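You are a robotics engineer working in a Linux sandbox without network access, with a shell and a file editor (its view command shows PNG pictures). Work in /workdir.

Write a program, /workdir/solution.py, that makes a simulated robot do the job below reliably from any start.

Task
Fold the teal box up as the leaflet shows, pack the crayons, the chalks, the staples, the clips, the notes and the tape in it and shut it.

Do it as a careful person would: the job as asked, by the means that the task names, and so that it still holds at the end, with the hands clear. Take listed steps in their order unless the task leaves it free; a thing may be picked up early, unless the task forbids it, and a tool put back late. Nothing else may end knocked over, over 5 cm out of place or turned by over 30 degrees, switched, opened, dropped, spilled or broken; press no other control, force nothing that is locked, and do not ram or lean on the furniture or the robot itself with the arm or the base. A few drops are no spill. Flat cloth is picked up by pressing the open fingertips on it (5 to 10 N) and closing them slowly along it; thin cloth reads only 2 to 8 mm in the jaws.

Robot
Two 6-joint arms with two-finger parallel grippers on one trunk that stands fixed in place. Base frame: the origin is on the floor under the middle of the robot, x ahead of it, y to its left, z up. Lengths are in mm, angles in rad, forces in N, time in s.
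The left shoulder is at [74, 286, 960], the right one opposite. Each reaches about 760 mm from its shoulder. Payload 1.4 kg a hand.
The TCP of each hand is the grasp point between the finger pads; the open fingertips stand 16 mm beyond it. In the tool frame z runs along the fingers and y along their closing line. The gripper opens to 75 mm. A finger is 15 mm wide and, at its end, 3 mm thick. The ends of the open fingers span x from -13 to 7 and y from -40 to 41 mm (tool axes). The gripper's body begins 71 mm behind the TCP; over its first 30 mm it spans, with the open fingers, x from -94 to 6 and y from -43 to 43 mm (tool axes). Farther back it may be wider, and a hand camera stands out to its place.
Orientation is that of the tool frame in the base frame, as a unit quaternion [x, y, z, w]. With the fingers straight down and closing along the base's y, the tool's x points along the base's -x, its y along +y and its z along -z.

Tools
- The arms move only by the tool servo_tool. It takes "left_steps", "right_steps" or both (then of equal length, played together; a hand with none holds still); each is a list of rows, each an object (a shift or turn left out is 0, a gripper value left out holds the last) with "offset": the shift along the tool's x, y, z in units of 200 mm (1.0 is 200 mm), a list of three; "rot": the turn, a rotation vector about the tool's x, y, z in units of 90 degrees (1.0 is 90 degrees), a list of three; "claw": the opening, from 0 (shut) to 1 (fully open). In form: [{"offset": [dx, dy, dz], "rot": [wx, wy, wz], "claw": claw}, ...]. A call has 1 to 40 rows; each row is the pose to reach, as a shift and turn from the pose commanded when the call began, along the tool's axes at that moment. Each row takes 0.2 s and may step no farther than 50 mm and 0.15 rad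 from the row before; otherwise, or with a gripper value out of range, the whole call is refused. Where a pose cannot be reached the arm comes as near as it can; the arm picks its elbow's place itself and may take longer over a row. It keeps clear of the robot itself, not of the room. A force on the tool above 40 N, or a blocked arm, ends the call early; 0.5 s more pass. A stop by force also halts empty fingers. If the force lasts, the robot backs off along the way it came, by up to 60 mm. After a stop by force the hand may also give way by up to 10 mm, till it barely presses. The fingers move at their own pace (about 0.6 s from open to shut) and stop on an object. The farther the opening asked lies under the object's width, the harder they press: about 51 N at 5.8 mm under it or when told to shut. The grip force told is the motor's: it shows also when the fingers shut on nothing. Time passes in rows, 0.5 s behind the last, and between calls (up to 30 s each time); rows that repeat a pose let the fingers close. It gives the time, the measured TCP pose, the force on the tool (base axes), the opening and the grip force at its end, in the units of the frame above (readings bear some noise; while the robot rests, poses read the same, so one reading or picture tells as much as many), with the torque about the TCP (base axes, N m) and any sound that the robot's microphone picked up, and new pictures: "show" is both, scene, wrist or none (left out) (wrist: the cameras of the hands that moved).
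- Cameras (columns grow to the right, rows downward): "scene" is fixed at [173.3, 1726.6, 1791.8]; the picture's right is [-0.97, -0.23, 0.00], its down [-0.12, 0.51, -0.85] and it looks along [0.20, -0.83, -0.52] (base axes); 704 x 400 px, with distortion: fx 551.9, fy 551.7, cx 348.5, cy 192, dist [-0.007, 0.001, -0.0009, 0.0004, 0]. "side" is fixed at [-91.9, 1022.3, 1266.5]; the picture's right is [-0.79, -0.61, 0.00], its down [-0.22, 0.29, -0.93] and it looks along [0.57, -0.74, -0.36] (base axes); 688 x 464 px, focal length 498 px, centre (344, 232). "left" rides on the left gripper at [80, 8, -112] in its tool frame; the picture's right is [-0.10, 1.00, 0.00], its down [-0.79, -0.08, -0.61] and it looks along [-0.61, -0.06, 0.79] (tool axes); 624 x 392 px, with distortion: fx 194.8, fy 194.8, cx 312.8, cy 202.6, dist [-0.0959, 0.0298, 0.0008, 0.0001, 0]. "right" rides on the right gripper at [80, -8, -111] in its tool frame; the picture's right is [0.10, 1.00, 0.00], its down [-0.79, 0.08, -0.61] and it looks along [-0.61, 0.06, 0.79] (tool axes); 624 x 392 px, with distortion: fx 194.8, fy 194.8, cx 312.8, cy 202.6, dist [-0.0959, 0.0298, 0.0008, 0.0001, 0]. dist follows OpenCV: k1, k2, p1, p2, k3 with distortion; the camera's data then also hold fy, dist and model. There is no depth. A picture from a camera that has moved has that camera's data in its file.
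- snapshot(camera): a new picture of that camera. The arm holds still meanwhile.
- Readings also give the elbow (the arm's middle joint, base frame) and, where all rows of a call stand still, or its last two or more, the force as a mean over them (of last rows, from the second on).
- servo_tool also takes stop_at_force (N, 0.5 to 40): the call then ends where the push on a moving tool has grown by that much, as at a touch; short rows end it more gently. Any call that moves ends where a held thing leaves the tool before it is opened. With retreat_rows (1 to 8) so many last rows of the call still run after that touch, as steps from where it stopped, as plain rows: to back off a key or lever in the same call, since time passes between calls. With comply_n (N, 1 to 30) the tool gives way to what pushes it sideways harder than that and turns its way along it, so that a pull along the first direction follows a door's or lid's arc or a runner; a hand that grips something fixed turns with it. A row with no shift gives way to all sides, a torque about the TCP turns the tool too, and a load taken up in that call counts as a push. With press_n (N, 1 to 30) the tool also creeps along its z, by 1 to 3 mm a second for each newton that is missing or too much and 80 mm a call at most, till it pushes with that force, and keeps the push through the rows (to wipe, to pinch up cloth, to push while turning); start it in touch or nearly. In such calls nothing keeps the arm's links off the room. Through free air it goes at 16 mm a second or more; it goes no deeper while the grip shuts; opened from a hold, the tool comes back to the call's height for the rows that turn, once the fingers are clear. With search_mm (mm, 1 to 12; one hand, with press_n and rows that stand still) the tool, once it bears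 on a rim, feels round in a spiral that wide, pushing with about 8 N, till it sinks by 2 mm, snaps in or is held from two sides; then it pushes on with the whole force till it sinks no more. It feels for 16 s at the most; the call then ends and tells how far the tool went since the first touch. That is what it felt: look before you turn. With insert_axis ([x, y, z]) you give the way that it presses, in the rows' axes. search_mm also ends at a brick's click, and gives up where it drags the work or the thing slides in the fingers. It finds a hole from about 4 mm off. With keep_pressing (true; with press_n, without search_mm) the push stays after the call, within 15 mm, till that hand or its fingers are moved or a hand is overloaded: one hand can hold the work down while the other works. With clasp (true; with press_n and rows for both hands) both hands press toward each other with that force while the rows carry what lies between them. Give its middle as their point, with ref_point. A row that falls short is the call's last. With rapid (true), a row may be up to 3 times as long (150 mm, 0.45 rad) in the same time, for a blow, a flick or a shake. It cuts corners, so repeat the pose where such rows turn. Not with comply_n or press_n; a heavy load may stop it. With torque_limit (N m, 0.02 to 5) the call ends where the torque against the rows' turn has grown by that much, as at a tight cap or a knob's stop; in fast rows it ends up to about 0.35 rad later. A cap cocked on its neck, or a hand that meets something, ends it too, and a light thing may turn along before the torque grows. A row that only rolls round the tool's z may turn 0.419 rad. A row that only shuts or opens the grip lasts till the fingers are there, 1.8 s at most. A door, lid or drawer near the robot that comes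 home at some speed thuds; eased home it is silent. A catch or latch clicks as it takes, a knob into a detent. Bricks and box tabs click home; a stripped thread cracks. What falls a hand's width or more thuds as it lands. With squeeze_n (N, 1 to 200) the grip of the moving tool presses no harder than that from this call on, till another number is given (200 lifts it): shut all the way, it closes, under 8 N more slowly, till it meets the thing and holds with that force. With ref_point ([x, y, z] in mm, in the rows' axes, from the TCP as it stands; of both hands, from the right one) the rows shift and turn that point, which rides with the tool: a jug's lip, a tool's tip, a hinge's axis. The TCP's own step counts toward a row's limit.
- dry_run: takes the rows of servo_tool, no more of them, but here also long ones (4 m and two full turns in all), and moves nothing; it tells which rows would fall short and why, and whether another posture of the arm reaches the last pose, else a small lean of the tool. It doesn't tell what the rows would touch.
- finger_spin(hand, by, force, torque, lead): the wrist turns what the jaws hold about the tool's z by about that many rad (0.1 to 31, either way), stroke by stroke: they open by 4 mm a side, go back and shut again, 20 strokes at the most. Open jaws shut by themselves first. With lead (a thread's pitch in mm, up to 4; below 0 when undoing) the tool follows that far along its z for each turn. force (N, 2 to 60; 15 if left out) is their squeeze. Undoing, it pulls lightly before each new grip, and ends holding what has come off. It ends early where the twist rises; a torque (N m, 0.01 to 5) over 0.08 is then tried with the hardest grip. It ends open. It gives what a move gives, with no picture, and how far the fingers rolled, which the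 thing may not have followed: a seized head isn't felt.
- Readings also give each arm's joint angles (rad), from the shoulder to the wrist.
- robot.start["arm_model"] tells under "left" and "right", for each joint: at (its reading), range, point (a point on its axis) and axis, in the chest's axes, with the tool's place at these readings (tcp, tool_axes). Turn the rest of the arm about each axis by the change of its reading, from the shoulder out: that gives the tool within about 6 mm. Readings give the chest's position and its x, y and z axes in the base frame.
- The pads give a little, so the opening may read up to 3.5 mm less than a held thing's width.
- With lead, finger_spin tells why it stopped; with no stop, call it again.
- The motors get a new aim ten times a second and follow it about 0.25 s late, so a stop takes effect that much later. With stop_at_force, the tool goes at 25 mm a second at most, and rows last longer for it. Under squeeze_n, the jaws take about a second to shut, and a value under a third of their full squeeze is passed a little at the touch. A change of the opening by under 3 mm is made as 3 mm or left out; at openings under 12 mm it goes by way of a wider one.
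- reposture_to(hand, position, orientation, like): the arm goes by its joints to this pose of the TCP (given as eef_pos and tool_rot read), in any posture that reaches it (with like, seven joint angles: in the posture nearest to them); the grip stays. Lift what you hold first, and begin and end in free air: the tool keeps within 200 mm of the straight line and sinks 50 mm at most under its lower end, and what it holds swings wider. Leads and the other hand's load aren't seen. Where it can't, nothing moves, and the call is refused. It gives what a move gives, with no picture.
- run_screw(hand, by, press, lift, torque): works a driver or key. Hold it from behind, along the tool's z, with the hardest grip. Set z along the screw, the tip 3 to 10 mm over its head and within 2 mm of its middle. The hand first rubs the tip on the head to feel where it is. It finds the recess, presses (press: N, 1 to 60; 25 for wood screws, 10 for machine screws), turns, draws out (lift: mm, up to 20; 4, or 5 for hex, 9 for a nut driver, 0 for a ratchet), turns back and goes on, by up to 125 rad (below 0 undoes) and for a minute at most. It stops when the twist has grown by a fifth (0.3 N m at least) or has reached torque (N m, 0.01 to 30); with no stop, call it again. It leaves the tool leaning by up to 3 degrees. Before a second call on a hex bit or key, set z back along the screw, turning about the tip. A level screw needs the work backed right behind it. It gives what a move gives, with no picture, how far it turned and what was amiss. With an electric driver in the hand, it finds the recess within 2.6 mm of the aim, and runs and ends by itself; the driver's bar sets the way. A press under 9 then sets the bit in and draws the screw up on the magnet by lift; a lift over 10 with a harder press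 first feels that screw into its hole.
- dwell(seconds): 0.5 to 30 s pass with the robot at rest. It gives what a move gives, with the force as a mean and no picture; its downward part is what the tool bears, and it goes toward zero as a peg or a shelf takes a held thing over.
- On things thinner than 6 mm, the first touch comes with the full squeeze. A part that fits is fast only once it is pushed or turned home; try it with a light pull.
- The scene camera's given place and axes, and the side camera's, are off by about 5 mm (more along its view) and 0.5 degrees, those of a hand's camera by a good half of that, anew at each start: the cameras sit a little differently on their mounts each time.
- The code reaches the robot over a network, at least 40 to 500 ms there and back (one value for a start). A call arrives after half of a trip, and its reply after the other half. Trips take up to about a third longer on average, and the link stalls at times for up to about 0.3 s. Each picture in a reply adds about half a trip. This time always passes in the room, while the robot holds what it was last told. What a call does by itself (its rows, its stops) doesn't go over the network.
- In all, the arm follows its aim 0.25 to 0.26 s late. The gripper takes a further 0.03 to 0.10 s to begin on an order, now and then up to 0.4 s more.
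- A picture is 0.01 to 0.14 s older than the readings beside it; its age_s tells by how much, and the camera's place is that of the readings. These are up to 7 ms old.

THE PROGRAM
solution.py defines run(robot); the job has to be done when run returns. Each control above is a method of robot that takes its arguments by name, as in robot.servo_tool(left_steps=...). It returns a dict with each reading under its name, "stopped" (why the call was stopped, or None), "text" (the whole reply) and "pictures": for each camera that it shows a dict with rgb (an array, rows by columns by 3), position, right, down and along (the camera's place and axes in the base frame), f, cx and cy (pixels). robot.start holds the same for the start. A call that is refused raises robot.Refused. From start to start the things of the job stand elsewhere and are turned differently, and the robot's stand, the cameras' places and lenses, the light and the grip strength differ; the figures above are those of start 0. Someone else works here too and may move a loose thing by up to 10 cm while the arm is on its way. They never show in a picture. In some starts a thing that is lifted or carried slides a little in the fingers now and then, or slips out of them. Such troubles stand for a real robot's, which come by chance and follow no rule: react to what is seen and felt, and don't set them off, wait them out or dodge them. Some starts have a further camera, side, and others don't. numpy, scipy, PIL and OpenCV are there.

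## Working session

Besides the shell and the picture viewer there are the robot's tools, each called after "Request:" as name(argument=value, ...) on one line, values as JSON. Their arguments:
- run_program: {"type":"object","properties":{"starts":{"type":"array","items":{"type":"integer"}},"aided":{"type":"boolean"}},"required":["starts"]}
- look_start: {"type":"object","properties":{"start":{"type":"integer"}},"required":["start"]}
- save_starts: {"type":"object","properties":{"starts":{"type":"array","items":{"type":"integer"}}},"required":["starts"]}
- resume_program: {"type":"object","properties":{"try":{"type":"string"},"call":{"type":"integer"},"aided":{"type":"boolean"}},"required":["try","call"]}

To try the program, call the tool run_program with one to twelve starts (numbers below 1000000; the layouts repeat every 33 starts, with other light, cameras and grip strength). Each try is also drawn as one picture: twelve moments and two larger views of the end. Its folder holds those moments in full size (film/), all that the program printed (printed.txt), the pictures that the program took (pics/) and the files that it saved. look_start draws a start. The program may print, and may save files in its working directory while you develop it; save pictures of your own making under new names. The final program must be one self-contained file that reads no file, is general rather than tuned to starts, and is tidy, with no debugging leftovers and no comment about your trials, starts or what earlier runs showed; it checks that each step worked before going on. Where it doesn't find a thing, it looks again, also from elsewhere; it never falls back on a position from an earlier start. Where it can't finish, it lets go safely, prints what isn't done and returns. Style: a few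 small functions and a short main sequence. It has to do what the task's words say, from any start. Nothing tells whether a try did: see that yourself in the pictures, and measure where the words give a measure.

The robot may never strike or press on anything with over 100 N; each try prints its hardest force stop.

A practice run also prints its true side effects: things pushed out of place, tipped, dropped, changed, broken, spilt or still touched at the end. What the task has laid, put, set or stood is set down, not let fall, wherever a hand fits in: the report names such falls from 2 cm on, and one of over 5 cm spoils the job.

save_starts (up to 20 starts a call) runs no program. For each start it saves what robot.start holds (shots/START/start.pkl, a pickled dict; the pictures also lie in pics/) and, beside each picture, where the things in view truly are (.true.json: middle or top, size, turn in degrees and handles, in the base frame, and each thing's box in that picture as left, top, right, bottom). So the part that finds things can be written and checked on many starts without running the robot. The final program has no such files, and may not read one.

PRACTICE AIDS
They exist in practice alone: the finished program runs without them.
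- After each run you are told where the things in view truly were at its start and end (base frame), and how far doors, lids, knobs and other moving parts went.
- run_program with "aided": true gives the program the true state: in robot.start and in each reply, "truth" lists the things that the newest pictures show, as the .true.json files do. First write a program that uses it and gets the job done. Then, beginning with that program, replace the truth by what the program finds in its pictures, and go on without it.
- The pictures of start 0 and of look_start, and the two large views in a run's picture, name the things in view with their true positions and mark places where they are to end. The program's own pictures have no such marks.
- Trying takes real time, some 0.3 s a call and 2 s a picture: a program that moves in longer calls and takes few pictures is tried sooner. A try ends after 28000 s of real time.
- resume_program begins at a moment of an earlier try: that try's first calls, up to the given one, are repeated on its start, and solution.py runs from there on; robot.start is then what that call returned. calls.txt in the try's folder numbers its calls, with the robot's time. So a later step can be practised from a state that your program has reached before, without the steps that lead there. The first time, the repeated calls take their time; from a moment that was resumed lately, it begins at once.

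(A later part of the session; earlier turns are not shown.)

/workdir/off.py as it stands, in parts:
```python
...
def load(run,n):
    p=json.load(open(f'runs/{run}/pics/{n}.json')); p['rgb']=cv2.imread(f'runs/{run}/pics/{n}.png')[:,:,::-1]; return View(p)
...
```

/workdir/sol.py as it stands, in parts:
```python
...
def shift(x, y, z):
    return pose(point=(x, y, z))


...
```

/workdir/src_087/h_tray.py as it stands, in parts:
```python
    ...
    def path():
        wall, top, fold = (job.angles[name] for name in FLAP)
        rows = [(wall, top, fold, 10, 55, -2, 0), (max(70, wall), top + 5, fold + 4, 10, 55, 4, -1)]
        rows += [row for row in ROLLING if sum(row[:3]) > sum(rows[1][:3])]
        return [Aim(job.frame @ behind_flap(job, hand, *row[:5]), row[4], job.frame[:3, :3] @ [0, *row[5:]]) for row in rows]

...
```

```bash
cd /workdir && sed -E 's/ F \[[^]]*\]//; s/(fw|wt|iw|rfe|lfe):(8[6-9]|9[0-2]) //g' runs/100_start107/log.txt | sed -n '/^689 fold/,$p' | cut -c1-230; cat src/e_look.py
```

```text
689 fold 34 117 38 33 r [ 12.6 243.6  11.6] o 27.9 
694 seer ok 0.90/0.01 d[-1.4  1.9 -3.7] tuck:55 rs:90 rbe:93 rw:101 ls:90 lbe:94 lw:103 | lf:57 rlw:103 llw:102 rbe:98 box 256,207,742 -137 t0
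   evidence 58 by 14
697 seer ok 0.79/0.04 d[-0.7  2.3  2.6] tuck:55 rs:90 rbe:94 rw:102 ls:90 lbe:95 lw:103 | rbe:98 rlw:103 rs:92 lf:57 lbe:97 box 256,207,742 -137 t0
   evidence 58 by 28
== 697 
#### 697 crease tuck
   right choose 16
   right choose way 1 10
700 seer ok 0.87/0.01 d[ 0.9 -3.2 -1.2] tuck:55 rs:90 rbe:94 rw:103 ls:90 lbe:97 lw:102 | lf:57 rlw:103 llw:102 rbe:98 lbe:97 box 256,207,742 -137 t0
704 fold 41 126 36 32 r [ 12.5 227.5  11.7] o 27.1 
709 seer ok 0.78/0.04 d[-1.6  3.6  2.2] tuck:65 rs:90 rbe:94 rw:102 ls:90 lbe:95 lw:102 | rbe:97 rlw:103 rs:92 lf:66 lbe:97 box 256,208,742 -137 t0
   evidence 67 by 28
712 seer ok 0.93/0.03 d[ 1.2 -3.8 -0.6] tuck:66 rs:90 rbe:95 rw:102 ls:90 lbe:95 lw:103 | lf:66 rlw:103 llw:102 rbe:97 lbe:97 rs:92 box 256,208,742 -137 t0
   evidence 67 by 106
== 712 
#### 712 raise_wall back wall
   left arrange 52 -> [ 273.  272. -166.] [32.] hops [(np.int32(0), 4)]
   left choose 41
716 seel ok 0.81/0.01 d[-2.4 -4.  -0.6] tuck:66 rs:90 rbe:98 rw:103 ls:90 lbe:95 lw:103 | ls:91 lbe:97 box 256,208,742 -137 t0
721 tip l [-107.8   63.2   47. ] o 2.9 ls:89 lbe:86 bw:4 llw:102 box 281,182,746 -144 t4
726 seel ok 0.94/0.02 d[19.7 -5.7  5.9] tuck:64 rs:90 rbe:98 rw:101 ls:90 lbe:95 lw:104 | rlw:103 rbe:97 rs:92 lf:66 lbe:87 llw:102 box 275,192,742 -138 t0
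   evidence 0 by 102
729 seel ok 0.92/0.02 d[ 0.6 -3.5 -4. ] tuck:64 rs:90 rbe:99 rw:101 ls:90 lbe:93 lw:104 | ls:90 lbe:87 box 275,192,742 -138 t0
   evidence 0 by 246
== 729 
   left arrange 190 -> [ 243.  288. -151.] [32.] hops [(np.int32(0), 4)]
732 seel ok 0.78/0.03 d[-3.6 -1.9  4.5] tuck:64 rs:90 rbe:99 rw:102 ls:90 lbe:92 lw:102 | ls:90 lbe:87 llw:102 box 275,192,742 -138 t0
739 seel ok 0.76/0.02 d[ 0.2 -1.5 -2.2] tuck:64 rs:90 rbe:99 rw:103 ls:90 lbe:92 lw:102 | ls:90 lbe:87 llw:102 box 258,284,742 -153 t0
   left choose 32
742 seel ok 0.87/0.01 d[ 2.3 -2.  -0.1] tuck:64 rs:90 rbe:100 rw:102 ls:90 lbe:92 lw:102 | ls:90 lbe:87 box 258,284,742 -153 t0
747 tip l [-107.7   61.2   43.7] o 3.1 ls:89 lbe:84 bw:4 llw:102 box 277,251,746 -158 t4
752 seel ok 0.83/0.06 d[17.2 -1.8  2.2] tuck:63 rs:90 rbe:100 rw:100 ls:90 lbe:92 lw:104 | rlw:103 rbe:97 rs:91 lf:65 lbe:84 llw:102 box 271,273,742 -153 t0
   evidence 0 by 94
755 seel ok 0.84/0.02 d[-3.1 -5.6 -3.3] tuck:62 rs:90 rbe:101 rw:102 ls:90 lbe:91 lw:104 | ls:91 lbe:84 box 271,273,742 -153 t0
   evidence 0 by 267
== 755 
   left arrange 34 -> [ 258.  277. -151.] [34.] hops []
   left choose 34
758 seel ok 0.83/0.02 d[-0.5 -2.6  5.2] tuck:63 rs:90 rbe:100 rw:102 ls:90 lbe:91 lw:104 | ls:91 lbe:84 box 271,273,742 -153 t0
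763 tip l [-105.    79.6   38.5] o 2.1 ls:89 lbe:84 bw:28 llw:102 box 294,220,776 -152 t28
768 seel ok 0.82/0.04 d[10.9  6.3  1.7] bw:4 tuck:62 rs:90 rbe:100 rw:101 ls:90 lbe:91 lw:104 | rlw:103 rbe:97 lf:65 lid:-1 bw:6 rs:91 llw:102 lbe:84 box 280,270,741 -153 t0
   evidence 4 by 83
771 seel ok 0.88/0.02 d[-5.3 -4.3 -2.3] bw:3 tuck:61 rs:90 rbe:100 rw:101 ls:90 lbe:90 lw:104 | ls:92 lbe:84 bw:6 box 280,270,741 -153 t0
   evidence 0 by 212
== 771 
   left arrange 35 -> [ 241.  276. -151.] [32.] hops [(np.int32(0), 2)]
   left choose 34
774 seel ok 0.86/0.01 d[ 1.8 -3.1  3.9] bw:3 tuck:62 rs:90 rbe:101 rw:102 ls:90 lbe:90 lw:104 | ls:92 lbe:84 bw:6 box 280,270,741 -153 t0
779 tip l [-104.    76.8   42.1] o 2.1 ls:89 lbe:84 bw:36 llw:102 box 301,219,785 -153 t36
784 seel ok 0.84/0.03 d[10.4 -0.4 -0.7] bw:9 tuck:61 rs:90 rbe:101 rw:101 ls:90 lbe:90 lw:105 | rlw:103 rbe:97 lf:65 lid:-1 bw:10 rs:91 llw:102 lbe:85 box 284,264,741 -153 t0
   evidence 12 by 69
787 seel ok 0.87/0.02 d[-6.9 -1.8 -0.4] bw:8 tuck:61 rs:90 rbe:99 rw:103 ls:90 lbe:89 lw:105 | ls:91 lbe:85 bw:10 box 284,264,741 -153 t0
   evidence 4 by 176
== 787 
Given up, as the back wall would not rise. Not done: folding the back and the flaps of the lid; packing; shutting the lid.
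#### 787 recover
# ---------------------------------------------------------------- looking at the box

GLANCES = [(5, 0), (25, 0), (10, 60), (10, -60)]             # the hand's pitch and roll when it looks at the box


def placed(frame, aims):
    """Aims given in the box frame, for the box in this frame."""
    return [Aim(frame @ local, gap, frame[:3, :3] @ push) for local, gap, push in aims]


class Job(Rig):
    """The rig with what is known of the box and its surroundings."""

    def __init__(self, robot):
        super().__init__(robot)
        self.frame = on_table(400, 200, -90)
        self.angles = dict.fromkeys(NAMES, 0.0)
        self.things, self.misfit = {}, np.zeros(len(NAMES))
        self.edge = self.clearing = self.airspace = None

    def holds(self, arm):
        """Whether an arm has a thing in its jaws."""
        return arm.load is not None and abs(arm.opening + 1 - THINGS[arm.load].size[1]) < 6

    def local(self, arm):
        """An arm's fingertips in the box frame."""
        return inv(self.frame) @ arm.tip()

    def panel(self, name, changes={}):
        """A panel's pose in the box frame, with some angles changed."""
        return panel_frames({**self.angles, **changes})[NAMES.index(name)]

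    def rim(self, changes={}):
        return carried(panel_frames({**self.angles, **changes})[RIM_PANEL], RIM_POINT)

    def raised(self, but=(), changes={}):
        """Points on the rims of the panels that stand off the table, in the box frame."""
        wanted = (self.rim(changes)[:, 2] > 8) & ~np.isin(RIM_PANEL, [NAMES.index(name) for name in but])
        return np.vstack([-Z * 1e3, self.rim(changes)[wanted][::2]])

    def travel(self, arm, target, gap=None):
        """Go to a pose, by way of a height at which the hand clears the box unless it is near.  A load is kept low."""
        def ends(height):
            return [shift(0, 0, max(TABLE + height - spot[2, 3], 0)) @ spot for spot in (arm.goal, target)]

        def is_clear(height):
            route = arm.tip(np.linspace(*map(arm.nearest, ends(height)), 16))
            return clearance(inv(self.frame) @ route, JAWS, self.rim()[::2]).min() > 25

        top = 0 if max(apart(arm.goal, target)) < 20 else int(max(self.rim()[:, 2].max(), 40)) + 35
        start, end = ends(next(filter(is_clear, range(85, top, 15) if arm.load else ()), top))
        self.play({arm: arm.line([Aim(start)], 35) + arm.swing(end, gap) + arm.line([Aim(target)], 35)})

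    def aims(self, poses, gap=None, down=0):
        return [Aim(self.frame @ local, gap, -down * Z) for local in poses]

    def placed(self, aims):
        return placed(self.frame, aims)

    def from_shoulder(self, arm, point, pitch=0, roll=0):
        """The pose in the box frame at a point of it, leaning away from the arm's shoulder."""
        return pointing(point, heading(point - apply(inv(self.frame), arm.shoulder)), pitch, roll)


def measure(job, arm, view, guesses=({},), scores=0, tilt=1.0):
    """Fit the box to a view, which adds to the scores of the guesses at its angles; gives them if it shows well."""
    pivot, place, unsure = job.local(arm)[:3, 3], place_of(job.frame), list(guesses[0])
    loose = {name: 4 if name in unsure else 2 for name in NAMES if name in unsure or 4 < abs(job.angles[name]) != 90}
    for patch in (patch for name in THINGS for patch in patches(view, name)):
        view.hide(patch, 4)
    for widely in (False, True):
        if widely:
            around = itertools.product(range(-120, 121, 30), range(-120, 121, 30), range(-36, 37, 12))
            place = search_box([view], job.angles, place + np.array(list(around)))[0]
        frame = fit_box(view, on_table(*place), job.angles, {}, (24, 16, 8), pivot, tilt, unsure)[0]
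        frame, angles, _, _ = fit_box(view, frame, job.angles, loose, (8, 4), pivot, tilt, unsure)
        total = scores + (evidence(view, frame, angles, guesses) if unsure else np.zeros(1))
        angles.update(guesses[total.argmax()])
        frame, angles, spread, share = fit_box(view, on_table(*place_of(frame)), angles, loose, (8, 6, 4, 2), pivot, tilt)
        wrong, seen = Coverage(view, frame, angles).mismatch(angles)
        if share - 4 * wrong / seen > 0.55 and spread[3:6].max() < max(4, pivot[2] / 30):
            job.frame, job.angles = frame, angles
            return total
    panels, _, pixels, normals = visible_rim(view, inv(view.pose) @ frame @ panel_frames(angles))
    job.misfit += np.bincount(panels, 1.0 - 2 * teal_edges(view, pixels, normals, 2)[1], len(NAMES))


def viewpoint(job, arm, guesses, visited):
    """A new pose of the hand from which much of the box shows, and the rim of the panel in question tells its angle."""
    name = next(iter(guesses[0]), 'floor')
    middle = job.rim()[np.isin(RIM_PANEL, NAMES.index(name))].mean(0) * [0.8, 0.8, 0]
    height = max(job.rim(guess)[:, 2].max() for guess in (guesses[0], guesses[len(guesses) // 2], guesses[-1])) + 60
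    poses = job.frame @ np.array([job.from_shoulder(arm, middle + [x, y, max(height, 140 + 12 * len(visited))], pitch, roll)
                                  for x in (-90, 0, 90) for y in (-90, 0, 90) for pitch, roll in GLANCES])
    bent = panel_frames({**job.angles, name: job.angles[name] + 8 * (name != 'floor')})

    def worth(hand):
        camera, eye = inv(hand @ arm.mount) @ job.frame, apply(inv(job.frame) @ hand, arm.mount[:3, 3])
        panels, flat, pixels, normals = visible_rim(arm.lens, camera @ panel_frames(job.angles))
        shifts = abs(((arm.lens.project(carried((camera @ bent)[panels], flat)) - pixels) * normals).sum(1))
        likeness = max([(unit(eye - middle) @ unit(before - middle)) for before in visited], default=0)
        return (np.sqrt(np.minimum(shifts[panels == NAMES.index(name)] / 4, 1).sum()) + 0.3 * np.sqrt(len(panels))
                - apart(arm.goal, hand)[1] / 100 - 60 * max(likeness - 0.88, 0)), eye

    hardship = strain(arm.room(poses)) + 3 * intrusion(job, poses)
    best = max(poses[hardship <= hardship.min() + 6], key=lambda hand: worth(hand)[0])
    visited.append(worth(best)[1])
    return best


def examine(job, arm, guesses=({},), patient=True):
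    """Look from one place after another till the pictures agree on a guess at the box's angles; tells whether it showed."""
    scores, shown, visited, before = np.zeros(len(guesses)), 0, [], dict(job.angles)
    firsts = np.array([next(iter(guess.values()), 0) for guess in guesses])
    job.angles.update(guesses[len(guesses) // 2])
    job.misfit = np.zeros(len(NAMES))
    for index in range(6):
        attempt(job, job.travel, arm, viewpoint(job, arm, guesses, visited))
        total = measure(job, arm, job.picture(arm), guesses, scores)
        if total is not None:
            scores, shown = total, shown + 1
            rivals = scores[abs(firsts - firsts[scores.argmax()]) > 10]
            trace(job, None, f'evidence {firsts[scores.argmax()]:.0f} by {scores.max() - rivals.max(initial=-999):.0f}')
            if not len(rivals) or shown > 1 and scores.max() - rivals.max() > 44 - 12 * shown:
                return True
        elif index == 2 and patient and not shown:
            name = max(NAMES[1:], key=lambda name: job.misfit[borne_by([name])].sum())
            if examine(job, arm, outcomes(job, name, -48 * ('ear' in name), 108), False) and name in guesses[0]:
                return True
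    job.angles = job.angles if shown else before
    return shown > 0


def outcomes(job, name, low, high):
    """Guesses at a panel's angle.  A side that was pressed far over has pushed its unfolded ears outward."""
    ears = [ear for ear in NAMES if PANELS[ear][0] == name and name in SIDES and job.angles[ear] < 8]
    return [{name: angle, **dict.fromkeys(ears, splay)} for angle in np.arange(low, high + 1, 4.0)
            for splay in ((0, -12, -24, -36, -48) if ears and angle > 74 else (0,))]


def look(job, arm):
    """Measure the box from where the hand is, or else from above; tells by how much it was off there."""
    here, before = arm.goal[:3, 3], job.frame
    require(measure(job, arm, job.picture(arm)) is not None or examine(job, arm), 'the box was lost from sight')
    return norm(apply(job.frame @ inv(before), here) - here)


def hover(job, arm, local, gap, height=60):
    """Bring the hand over a pose in the box frame, measuring the box from there till it stays put."""
    for _ in range(4):
        job.travel(arm, job.frame @ shift(0, 0, height) @ local, gap)
        if look(job, arm) < 12:
            return job.travel(arm, job.frame @ shift(0, 0, height) @ local, gap)
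    raise Failed('the box does not lie still')


def park(job, arm):
    if apart(arm.goal, arm.parked)[0] > 20:
        job.travel(arm, arm.parked)


def recover(job):
    """After a stop: let go, raise the hands that are near the box, apart if need be, and tell each arm its pose anew."""
    def move(arm, *aims):
        with contextlib.suppress(Stopped):
            job.move(arm, aims, squeeze_n=GRIP if job.holds(arm) else 200)

    for arm in job.arms:
        move(arm, *[Aim(None, 0 if job.holds(arm) else min(arm.opening + 25, JAWS))] * 3)
    for aside, arm in itertools.product((0, 0.4, 1), job.arms):
        rise, away = TABLE + 150 - arm.goal[2, 3], unit((arm.goal - job.other(arm).goal)[:3, 3] * [1, 1, 0])
        if rise > 10:
            move(arm, Aim(shift(*rise * (Z + aside * away)) @ arm.goal))
    for arm in job.arms:
        try:
            job.anchor(arm)
        except job.robot.Refused:
            with contextlib.suppress(Stopped, job.robot.Refused):
                park(job, arm)
                job.anchor(arm)


def attempt(job, step, *details):
    """Do a step; if a move of it is cut short, get the hands free."""
    try:
        step(*details)
    except Stopped:
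        recover(job)


def find_blank(job):
    """Find the flat blank in the first pictures, or else in new ones from above the table."""
    pictures = job.robot.start['pictures']
    views = [arm.view(pictures[arm.name]) for arm in job.arms]
    views += [View(picture) for name, picture in pictures.items() if name not in ('left', 'right')]
    places = list(itertools.product(range(250, 650, 50), range(-400, 500, 50), range(0, 360, 20)))
    for yaw in (-25, 0, -50, None):
        place, cover = search_box(views, job.angles, places)
        if cover > 0.4:
            job.frame = on_table(*place)
            return
        if yaw is not None:
            job.travel(job.left, pointing(job.left.shoulder + apply(turn(Z, yaw), [330, 0, 40]), yaw, 25))
            views = [job.picture(job.left)]
    raise Failed('the box was not found')


def calibrate(job, reach):
    """Learn both cameras' mounts and both arms' joint offsets from pictures of the flat blank, taken within a reach."""
    seen = []
    for arm, side in zip(job.arms, (1, -1)):
        views = []
        for back, height, pitch, roll in ((0, 170, 15, 0), (20, 110, 10, 60), (0, 100, 40, 10), (60, 120, 10, -60)):
            point = np.maximum(job.frame[:3, 3], [400, -np.inf, 0]) + Z * height
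            inward = (arm.shoulder - point) * [1, 1, 0]
            short = max(norm(inward) - reach, 0)
            point = apply(inv(job.frame), point + (back + short) * unit(inward))
            job.travel(arm, job.frame @ job.from_shoulder(arm, point, pitch, roll * side / (1 + short / 250)), JAWS)
            views.append(job.picture(arm))
            if measure(job, arm, views[-1], tilt=4) is not None:
                seen.append((arm, arm.read, inv(job.frame) @ views[-1].pose, place_of(job.frame)))
                job.frame = on_table(*place_of(job.frame))
        arm.fit_mount(views)
        park(job, arm)
    if any(sum(sight[0] is arm for sight in seen) < 2 for arm in job.arms):
        return False

    def misses(x):
        job.left.offsets, job.right.offsets = x[:6] / 20, x[6:12] / 20
        pairs = [(arm.tip(read), on_table(*x[12:]) @ camera @ inv(arm.mount)) for arm, read, camera, _ in seen]
        return np.concatenate([x[:12]] + [np.r_[(a - b)[:3, 3], 200 * rotvec(a[:3, :3] @ b[:3, :3].T)] for a, b in pairs])

    best = least_squares(misses, np.r_[np.zeros(12), seen[0][3]], loss='soft_l1', f_scale=2).x
    job.frame, worst = on_table(*best[12:]), abs(misses(best)[12:]).max()
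    for arm in job.arms:
        arm.goal = arm.tip(arm.joints)
    return worst < 6
```

```bash
cd /workdir && for d in runs/09[3-8]_start* runs/100_start*; do [ -f $d/log.txt ] && awk -v d=$(basename $d) '/#### .* raise_wall/{w=$4} / tip [lr] /{match($0,/box [-0-9,]+ [-0-9]+ t[0-9]+/); b=substr($0,RSTART,RLENGTH); match($0,/tip [lr] \[[^]]*\] F \[[^]]*\] o [0-9.]+/); print d,w,substr($0,RSTART,RLENGTH),b}' $d/log.txt; done | grep back | cut -c1-150 | tail -45; sed -n '/^712/,/^787/p' runs/100_start107/log.txt | grep " tip " | cut -c1-120; ls runs/100_start107 | grep -E "^k_7(1|2|4|6|7)"
```

```text
093_start42 back tip l [-110.6   76.2   38.9] F [-1.7 -1.4  0.7] o 2.1 box 469,341,771 -8 t24
093_start42 back tip l [-100.3   73.    56.7] F [ 0.8 -0.2  9.8] o 2.1 box 510,343,816 42 t76
093_start47 back tip l [104.   74.8  57.9] F [ 1.6 -0.7  8.3] o 2.1 box 386,236,811 -171 t65
093_start47 back tip l [-107.6   70.3   59.5] F [ 2.3 -3.  13.5] o 2.1 box 365,260,819 137 t74
093_start47 back tip l [103.7  75.   57.3] F [ 0.1 -0.9  8.2] o 2.1 box 383,215,817 -177 t76
093_start50 back tip l [-103.4   71.    54.3] F [-0.  -3.1  5.1] o 2.1 box 421,284,806 -22 t61
093_start50 back tip l [105.5  73.4  41. ] F [-2.1 -1.8  5.3] o 2.1 box 357,283,815 37 t76
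093_start50 back tip l [100.5  78.5  41. ] F [-2.9  1.4  8. ] o 2.1 box 352,284,816 39 t73
093_start50 back tip l [104.6  74.8  53.1] F [-3.2 -1.6  4.3] o 2.1 box 348,329,814 -6 t74
093_start63 back tip l [-104.7   71.4   55.8] F [-0.7 -4.3  6. ] o 2.2 box 425,321,788 -20 t31
093_start63 back tip l [-104.3   70.2   56.8] F [-0.2 -3.9  6. ] o 2.2 box 431,329,788 -20 t33
093_start63 back tip l [-103.6   70.7   56.3] F [-1.1 -3.8  6.8] o 2.2 box 437,340,787 -19 t32
093_start63 back tip l [-103.7   69.8   57.3] F [-1.6 -5.   6.9] o 2.2 box 442,348,789 -19 t33
094_start12 back tip l [-101.9   78.3   51.6] F [0.2 0.4 9.9] o 2.0 box 419,274,813 -25 t71
094_start24 back tip l [-106.1   71.9   45. ] F [-0.8 -3.5  5.5] o 1.9 box 410,339,795 -10 t47
094_start24 back tip l [-104.    73.2   46.4] F [ 0.8 -3.4  6.7] o 1.9 box 415,345,803 -10 t56
094_start24 back tip l [-104.2   74.6   47.2] F [-0.  -2.7  7.3] o 1.9 box 419,351,810 -10 t66
094_start25 back tip l [-103.7   73.7   44.4] F [ 0.2 -2.9  5.1] o 2.1 box 426,277,806 -20 t60
094_start31 back tip l [101.2  71.4  45.6] F [ 0.6 -2.7  5.9] o 2.1 box 426,131,794 176 t44
094_start31 back tip l [100.8  73.1  49.1] F [ 0.5 -3.2  8. ] o 2.1 box 425,120,803 175 t56
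094_start33 back tip l [-105.5   75.3   40.1] F [-0.8 -4.3  5. ] o 2.1 box 422,251,792 -26 t42
094_start33 back tip l [-105.6   76.    44.7] F [-1.5 -2.4  6.7] o 2.1 box 425,258,810 -26 t65
094_start42 back tip l [-106.9   76.8   42.3] F [-1.9 -2.8  5.7] o 2.1 box 476,360,813 -8 t76
094_start50 back tip l [-103.1   73.6   47.7] F [ 0.3 -0.9  6.1] o 2.1 box 451,271,814 -16 t62
094_start63 back tip l [-103.7   71.9   48.6] F [ 0.1 -3.1  7. ] o 2.2 box 434,344,792 -8 t35
094_start63 back tip l [-104.8   72.9   43.4] F [-1.2 -2.6  7. ] o 2.2 box 435,350,788 -9 t38
094_start63 back tip l [-104.4   73.8   46.1] F [-0.9 -3.6  5.9] o 2.2 box 438,359,795 -9 t46
094_start63 back tip l [-103.5   72.5   47.9] F [ 0.  -3.7  7.6] o 2.2 box 440,362,800 -9 t50
094_start7 back tip l [108.2  76.2  46.8] F [-2.8 -2.6  6.3] o 2.2 box 364,331,813 2 t76
096_start10 back tip l [-106.2   74.    50.7] F [-1.9 -1.2  8.8] o 2.1 box 426,340,816 -15 t77
096_start11 back tip l [-107.4   73.6   47.4] F [-1.7 -0.3  7.9] o 2.2 box 417,342,814 -6 t77
096_start13 back tip l [-107.8   73.2   45.4] F [-0.6 -2.6  6.8] o 2.1 box 387,370,815 -3 t77
096_start14 back tip l [106.8  74.2  44.7] F [-0.1 -1.4  6.8] o 2.1 box 418,341,815 -157 t76
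096_start18 back tip l [-106.7   76.4   48.9] F [-1.6 -2.2  9.3] o 2.1 box 446,358,815 -11 t77
096_start19 back tip l [-106.1   73.6   47. ] F [-1.7 -4.   6.8] o 2.1 box 434,224,814 -29 t76
096_start21 back tip l [104.7  78.   47.1] F [ 1.3 -0.6  8.7] o 2.0 box 377,231,813 -175 t76
096_start59 back tip l [-108.7   74.7   50. ] F [-1.3 -1.2  8.7] o 2.2 box 417,377,816 -3 t77
096_start6 back tip l [106.6  76.4  47.4] F [-2.8 -2.5  7. ] o 2.2 box 324,247,814 -30 t75
096_start96 back tip l [-107.1   74.7   50.4] F [-1.3 -0.4  8.9] o 2.0 box 419,377,816 -6 t77
100_start107 back tip l [-107.8   63.2   47. ] F [  3.8 -17.6   5.4] o 2.9 box 281,182,746 -144 t4
100_start107 back tip l [-107.7   61.2   43.7] F [  3.6 -15.7   5.2] o 3.1 box 277,251,746 -158 t4
100_start107 back tip l [-105.    79.6   38.5] F [ 2.2 -3.7  5.3] o 2.1 box 294,220,776 -152 t28
100_start107 back tip l [-104.    76.8   42.1] F [ 1.5 -3.1  6.8] o 2.1 box 301,219,785 -153 t36
100_start116 back tip l [-108.8   72.8   44.6] F [-0.9 -2.4  6.5] o 2.0 box 439,279,814 -18 t76
100_start125 back tip l [-107.4   74.6   48.1] F [-0.8 -2.3  8.3] o 2.2 box 394,394,814 -2 t77
721 tip l [-107.8   63.2   47. ] F [  3.8 -17.6   5.4] o 2.9 ls:89 lbe:86 lfe:90 bw:4 iw:92 wt:87 fw:89 llw:102 box 281,
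747 tip l [-107.7   61.2   43.7] F [  3.6 -15.7   5.2] o 3.1 ls:89 lbe:84 lfe:90 bw:4 iw:92 wt:87 fw:89 llw:102 box 277,
763 tip l [-105.    79.6   38.5] F [ 2.2 -3.7  5.3] o 2.1 ls:89 lbe:84 lfe:90 bw:28 iw:92 wt:87 fw:89 llw:102 box 294,22
779 tip l [-104.    76.8   42.1] F [ 1.5 -3.1  6.8] o 2.1 ls:89 lbe:84 lfe:90 bw:36 iw:92 wt:87 fw:89 llw:102 box 301,21
k_712_right.jpg
k_716_left.jpg
k_721_left.jpg
k_726_left.jpg
k_729_left.jpg
k_742_left.jpg
k_747_left.jpg
k_763_left.jpg
k_768_left.jpg
k_771_left.jpg
k_774_left.jpg
k_779_left.jpg
```

```bash
cd /workdir && python3 - <<'E'
import cv2,numpy as np
d='runs/100_start107/'
ims=[cv2.imread(d+f'k_{n}_left.jpg') for n in (716,721,726,742,747,763)]
cv2.imwrite('v/a.png',np.vstack([np.hstack(ims[:3]),np.hstack(ims[3:])]))
E
```

```text
(no output)
```

View /workdir/v/a.png

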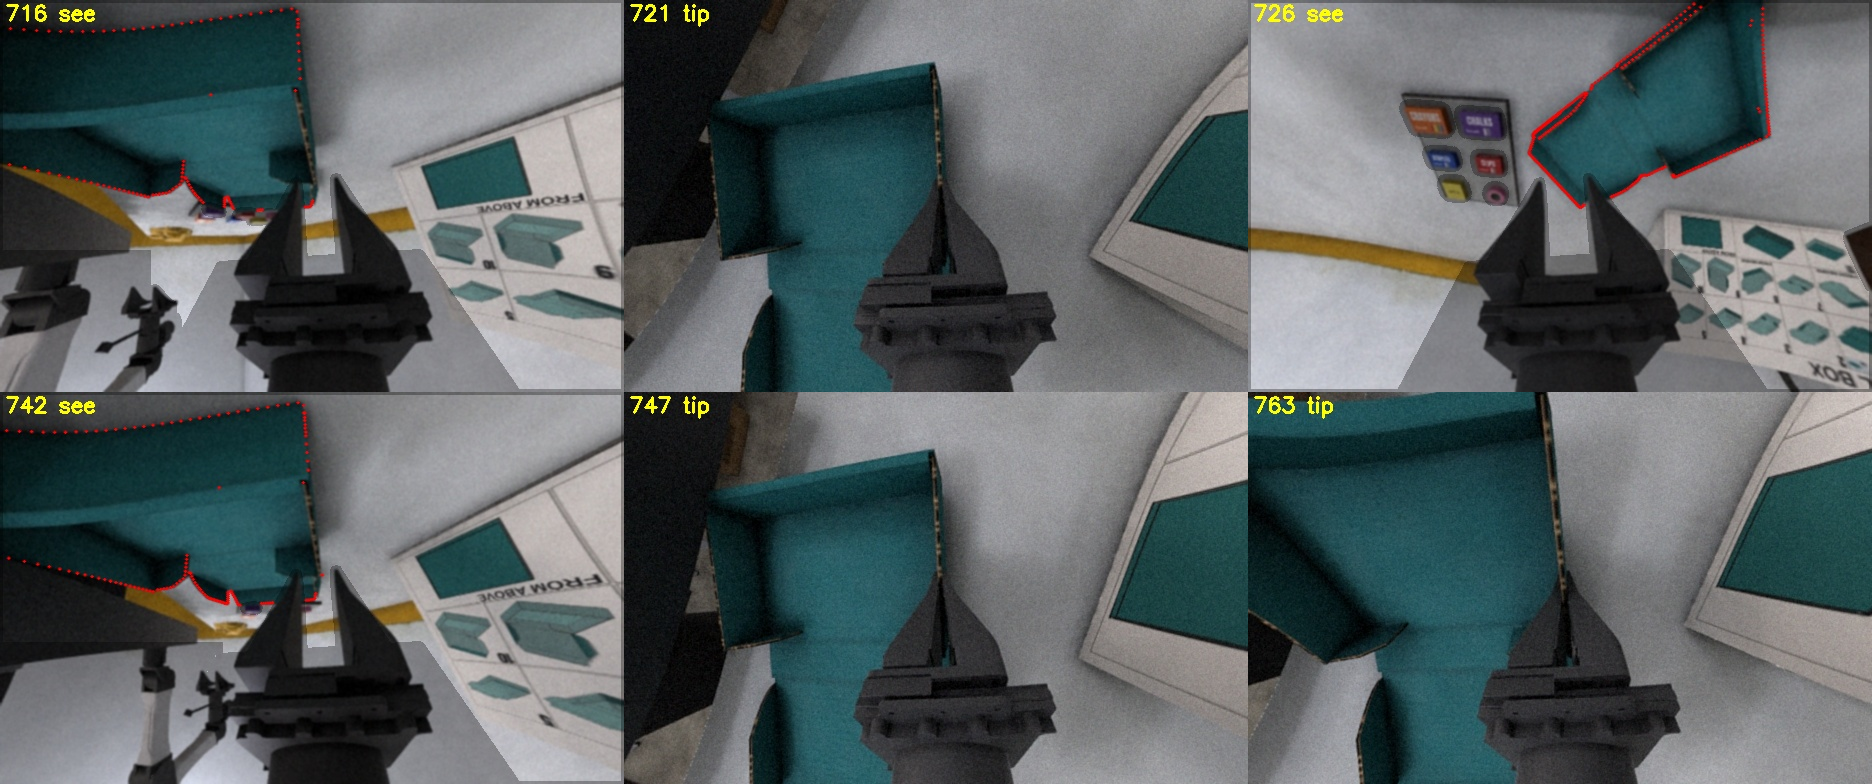

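```bash
cd /workdir && export OMP_NUM_THREADS=1 && cat > tips.py <<'E'
import glob,re,pickle,os
from sol import *
rows=[]
for d in sorted(glob.glob('runs/09[3-8]_start*')+glob.glob('runs/100_start*')):
    if not os.path.exists(d+'/log.txt'): continue
    L=open(d+'/log.txt').read().split('\n'); w=None; last=None; k=0
    for l in L:
        m=re.match(r'#### \d+ raise_wall (\w+)',l)
        if m: w=m[1]; k=0
        m=re.match(r'(\d+) see. ok',l)
        if m: last=int(m[1])
        m=re.match(r'(\d+) tip (.) \[([^]]*)\] F \[([^]]*)\] o ([\d.]+).* t(\d+)',l)
        if m:
            vp,cl,before,r,T,tip=pickle.load(open(f'{d}/m_{last:03d}.pkl','rb'))
            loc=inv(r[0])@tip; g=shift(0,0,-25)@loc@shift(0,0,45); s=1 if w=='back' else -1
            pitch=np.degrees(np.arctan2(s*g[1,2],-g[2,2])); cam=np.sign(s*g[1,0]); k+=1
            rows.append((w,round(pitch/10)*10,cam,f'{d[5:]:13s} try{k} {m[2]} side{np.sign(g[0,3]):+.0f} y{s*g[1,3]:.0f} z{g[2,3]:.0f} pitch{pitch:.0f} cam{cam:+.0f} end[{m[3]}] o{m[5]} t{m[6]}'))
for r in sorted(rows):
    if r[0]=='back' or 'try1' in r[3] and int(r[3].split(' t')[-1])<60: print(r[0],r[3])
print([ (r[1],r[2],r[3].split(' t')[-1]) for r in sorted(rows) if r[0]=='front'])
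E
python3 tips.py
```

```text
back 093_start20   try2 l side-1 y17 z7 pitch9 cam+1 end[-105.3   73.9   55.1] o2.1 t72
back 093_start20   try3 l side-1 y33 z5 pitch9 cam+1 end[-106.2   79.6   42.7] o2.1 t74
back 093_start42   try2 l side-1 y21 z12 pitch10 cam+1 end[-100.3   73.    56.7] o2.1 t76
back 093_start47   try2 l side-1 y25 z6 pitch9 cam+1 end[-107.6   70.3   59.5] o2.1 t74
back 093_start50   try2 l side+1 y29 z9 pitch10 cam+1 end[105.5  73.4  41. ] o2.1 t76
back 093_start50   try3 l side+1 y38 z5 pitch10 cam+1 end[100.5  78.5  41. ] o2.1 t73
back 093_start20   try1 l side+1 y17 z10 pitch40 cam-1 end[102.6  74.4  59.5] o2.1 t69
back 093_start20   try4 l side-1 y16 z10 pitch40 cam-1 end[-105.6   73.5   57.6] o2.1 t75
back 093_start26   try1 l side-1 y15 z12 pitch41 cam-1 end[-104.   71.   54.] o2.1 t39
back 093_start26   try2 l side-1 y19 z12 pitch40 cam-1 end[-102.7   73.9   62.2] o2.1 t57
back 093_start26   try3 l side-1 y18 z11 pitch40 cam-1 end[-100.4   77.6   65.2] o2.1 t73
back 093_start28   try1 l side-1 y17 z8 pitch40 cam-1 end[-103.7   75.9   55.3] o2.0 t74
back 093_start33   try1 l side-1 y17 z9 pitch41 cam-1 end[-104.1   72.4   54.9] o2.1 t38
back 093_start33   try2 l side-1 y17 z8 pitch39 cam-1 end[-104.3   75.    51. ] o2.1 t47
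back 093_start33   try3 l side-1 y16 z8 pitch40 cam-1 end[-104.4   75.6   55. ] o2.1 t63
back 093_start33   try4 l side-1 y17 z8 pitch40 cam-1 end[-105.9   71.2   56.5] o2.1 t76
back 093_start34   try1 l side-1 y19 z11 pitch41 cam-1 end[-104.5   78.4   58.3] o2.1 t74
back 093_start37   try1 l side-1 y16 z10 pitch40 cam-1 end[-102.3   75.1   57.3] o2.0 t75
back 093_start42   try1 l side-1 y16 z11 pitch40 cam-1 end[-110.6   76.2   38.9] o2.1 t24
back 093_start47   try1 l side+1 y21 z7 pitch41 cam-1 end[104.   74.8  57.9] o2.1 t65
back 093_start47   try3 l side+1 y19 z7 pitch41 cam-1 end[103.7  75.   57.3] o2.1 t76
back 093_start50   try1 l side-1 y20 z13 pitch40 cam-1 end[-103.4   71.    54.3] o2.1 t61
back 093_start50   try4 l side+1 y19 z7 pitch39 cam-1 end[104.6  74.8  53.1] o2.1 t74
back 093_start63   try1 l side-1 y13 z9 pitch40 cam-1 end[-104.7   71.4   55.8] o2.2 t31
back 093_start63   try2 l side-1 y13 z9 pitch39 cam-1 end[-104.3   70.2   56.8] o2.2 t33
back 093_start63   try3 l side-1 y14 z10 pitch40 cam-1 end[-103.6   70.7   56.3] o2.2 t32
back 093_start63   try4 l side-1 y13 z10 pitch40 cam-1 end[-103.7   69.8   57.3] o2.2 t33
back 094_start12   try1 l side-1 y27 z8 pitch40 cam-1 end[-101.9   78.3   51.6] o2.0 t71
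back 094_start24   try1 l side-1 y28 z10 pitch41 cam-1 end[-106.1   71.9   45. ] o1.9 t47
back 094_start24   try2 l side-1 y32 z7 pitch40 cam-1 end[-104.    73.2   46.4] o1.9 t56
back 094_start24   try3 l side-1 y33 z7 pitch40 cam-1 end[-104.2   74.6   47.2] o1.9 t66
back 094_start25   try1 l side-1 y30 z9 pitch40 cam-1 end[-103.7   73.7   44.4] o2.1 t60
back 094_start31   try1 l side+1 y29 z8 pitch40 cam-1 end[101.2  71.4  45.6] o2.1 t44
back 094_start31   try2 l side+1 y30 z9 pitch40 cam-1 end[100.8  73.1  49.1] o2.1 t56
back 094_start33   try1 l side-1 y29 z9 pitch40 cam-1 end[-105.5   75.3   40.1] o2.1 t42
back 094_start33   try2 l side-1 y34 z9 pitch40 cam-1 end[-105.6   76.    44.7] o2.1 t65
back 094_start42   try1 l side-1 y33 z10 pitch40 cam-1 end[-106.9   76.8   42.3] o2.1 t76
back 094_start50   try1 l side-1 y30 z11 pitch40 cam-1 end[-103.1   73.6   47.7] o2.1 t62
back 094_start63   try1 l side-1 y27 z8 pitch41 cam-1 end[-103.7   71.9   48.6] o2.2 t35
back 094_start63   try2 l side-1 y27 z9 pitch40 cam-1 end[-104.8   72.9   43.4] o2.2 t38
back 094_start63   try3 l side-1 y29 z8 pitch40 cam-1 end[-104.4   73.8   46.1] o2.2 t46
back 094_start63   try4 l side-1 y28 z10 pitch40 cam-1 end[-103.5   72.5   47.9] o2.2 t50
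back 094_start7    try1 l side+1 y34 z10 pitch40 cam-1 end[108.2  76.2  46.8] o2.2 t76
back 096_start10   try1 l side-1 y27 z8 pitch41 cam-1 end[-106.2   74.    50.7] o2.1 t77
back 096_start11   try1 l side-1 y28 z13 pitch40 cam-1 end[-107.4   73.6   47.4] o2.2 t77
back 096_start13   try1 l side-1 y27 z16 pitch40 cam-1 end[-107.8   73.2   45.4] o2.1 t77
back 096_start14   try1 l side+1 y25 z13 pitch40 cam-1 end[106.8  74.2  44.7] o2.1 t76
back 096_start18   try1 l side-1 y31 z9 pitch41 cam-1 end[-106.7   76.4   48.9] o2.1 t77
back 096_start19   try1 l side-1 y28 z16 pitch40 cam-1 end[-106.1   73.6   47. ] o2.1 t76
back 096_start21   try1 l side+1 y28 z11 pitch40 cam-1 end[104.7  78.   47.1] o2.0 t76
back 096_start59   try1 l side-1 y29 z9 pitch41 cam-1 end[-108.7   74.7   50. ] o2.2 t77
back 096_start6    try1 l side+1 y29 z9 pitch40 cam-1 end[106.6  76.4  47.4] o2.2 t75
back 096_start96   try1 l side-1 y27 z7 pitch41 cam-1 end[-107.1   74.7   50.4] o2.0 t77
back 100_start107  try1 l side-1 y30 z10 pitch41 cam-1 end[-107.8   63.2   47. ] o2.9 t4
back 100_start107  try2 l side-1 y29 z9 pitch40 cam-1 end[-107.7   61.2   43.7] o3.1 t4
back 100_start107  try3 l side-1 y29 z4 pitch40 cam-1 end[-105.    79.6   38.5] o2.1 t28
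back 100_start107  try4 l side-1 y27 z5 pitch39 cam-1 end[-104.    76.8   42.1] o2.1 t36
back 100_start116  try1 l side-1 y30 z15 pitch40 cam-1 end[-108.8   72.8   44.6] o2.0 t76
back 100_start125  try1 l side-1 y28 z10 pitch40 cam-1 end[-107.4   74.6   48.1] o2.2 t77
front 097_start23   try1 l side-1 y53 z14 pitch20 cam+1 end[-101.8  -79.8   24.8] o2.1 t38
front 093_start31   try1 l side+1 y40 z15 pitch30 cam-1 end[104.  -82.4  27.7] o2.1 t53
front 096_start19   try1 l side-1 y45 z9 pitch30 cam-1 end[-101.3  -75.8   37.8] o2.1 t49
front 096_start96   try1 l side+1 y40 z15 pitch30 cam-1 end[104.6 -78.9  41.1] o2.0 t52
front 097_start96   try1 l side+1 y41 z15 pitch30 cam-1 end[104.7 -73.   44. ] o2.0 t43
front 097_start47   try1 l side+1 y36 z10 pitch40 cam-1 end[101.9 -77.9  47.4] o2.1 t56
[(20, np.float64(1.0), '70'), (20, np.float64(1.0), '69'), (20, np.float64(1.0), '69'), (20, np.float64(1.0), '70'), (20, np.float64(1.0), '67'), (20, np.float64(1.0), '69'), (20, np.float64(1.0), '70'), (20, np.float64(1.0), '69'), (20, np.float64(1.0), '69'), (20, np.float64(1.0), '70'), (20, np.float64(1.0), '70'), (20, np.float64(1.0), '69'), (20, np.float64(1.0), '38'), (20, np.float64(1.0), '69'), (20, np.float64(1.0), '69'), (20, np.float64(1.0), '70'), (20, np.float64(1.0), '69'), (20, np.float64(1.0), '69'), (20, np.float64(1.0), '69'), (30, np.float64(-1.0), '68'), (30, np.float64(-1.0), '71'), (30, np.float64(-1.0), '69'), (30, np.float64(-1.0), '53'), (30, np.float64(-1.0), '70'), (30, np.float64(-1.0), '70'), (30, np.float64(-1.0), '70'), (30, np.float64(-1.0), '72'), (30, np.float64(-1.0), '69'), (30, np.float64(-1.0), '69'), (30, np.float64(-1.0), '68'), (30, np.float64(-1.0), '68'), (30, np.float64(-1.0), '68'), (30, np.float64(-1.0), '70'), (30, np.float64(-1.0), '70'),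 (30, np.float64(-1.0), '70'), (30, np.float64(-1.0), '70'), (30, np.float64(-1.0), '71'), (30, np.float64(-1.0), '49'), (30, np.float64(-1.0), '70'), (30, np.float64(-1.0), '69'), (30, np.float64(-1.0), '52'), (30, np.float64(-1.0), '69'), (30, np.float64(-1.0), '69'), (30, np.float64(-1.0), '70'), (30, np.float64(-1.0), '69'), (30, np.float64(-1.0), '69'), (30, np.float64(-1.0), '43'), (30, np.float64(-1.0), '71'), (30, np.float64(-1.0), '70'), (40, np.float64(-1.0), '68'), (40, np.float64(-1.0), '68'), (40, np.float64(-1.0), '70'), (40, np.float64(-1.0), '70'), (40, np.float64(-1.0), '56')]
```

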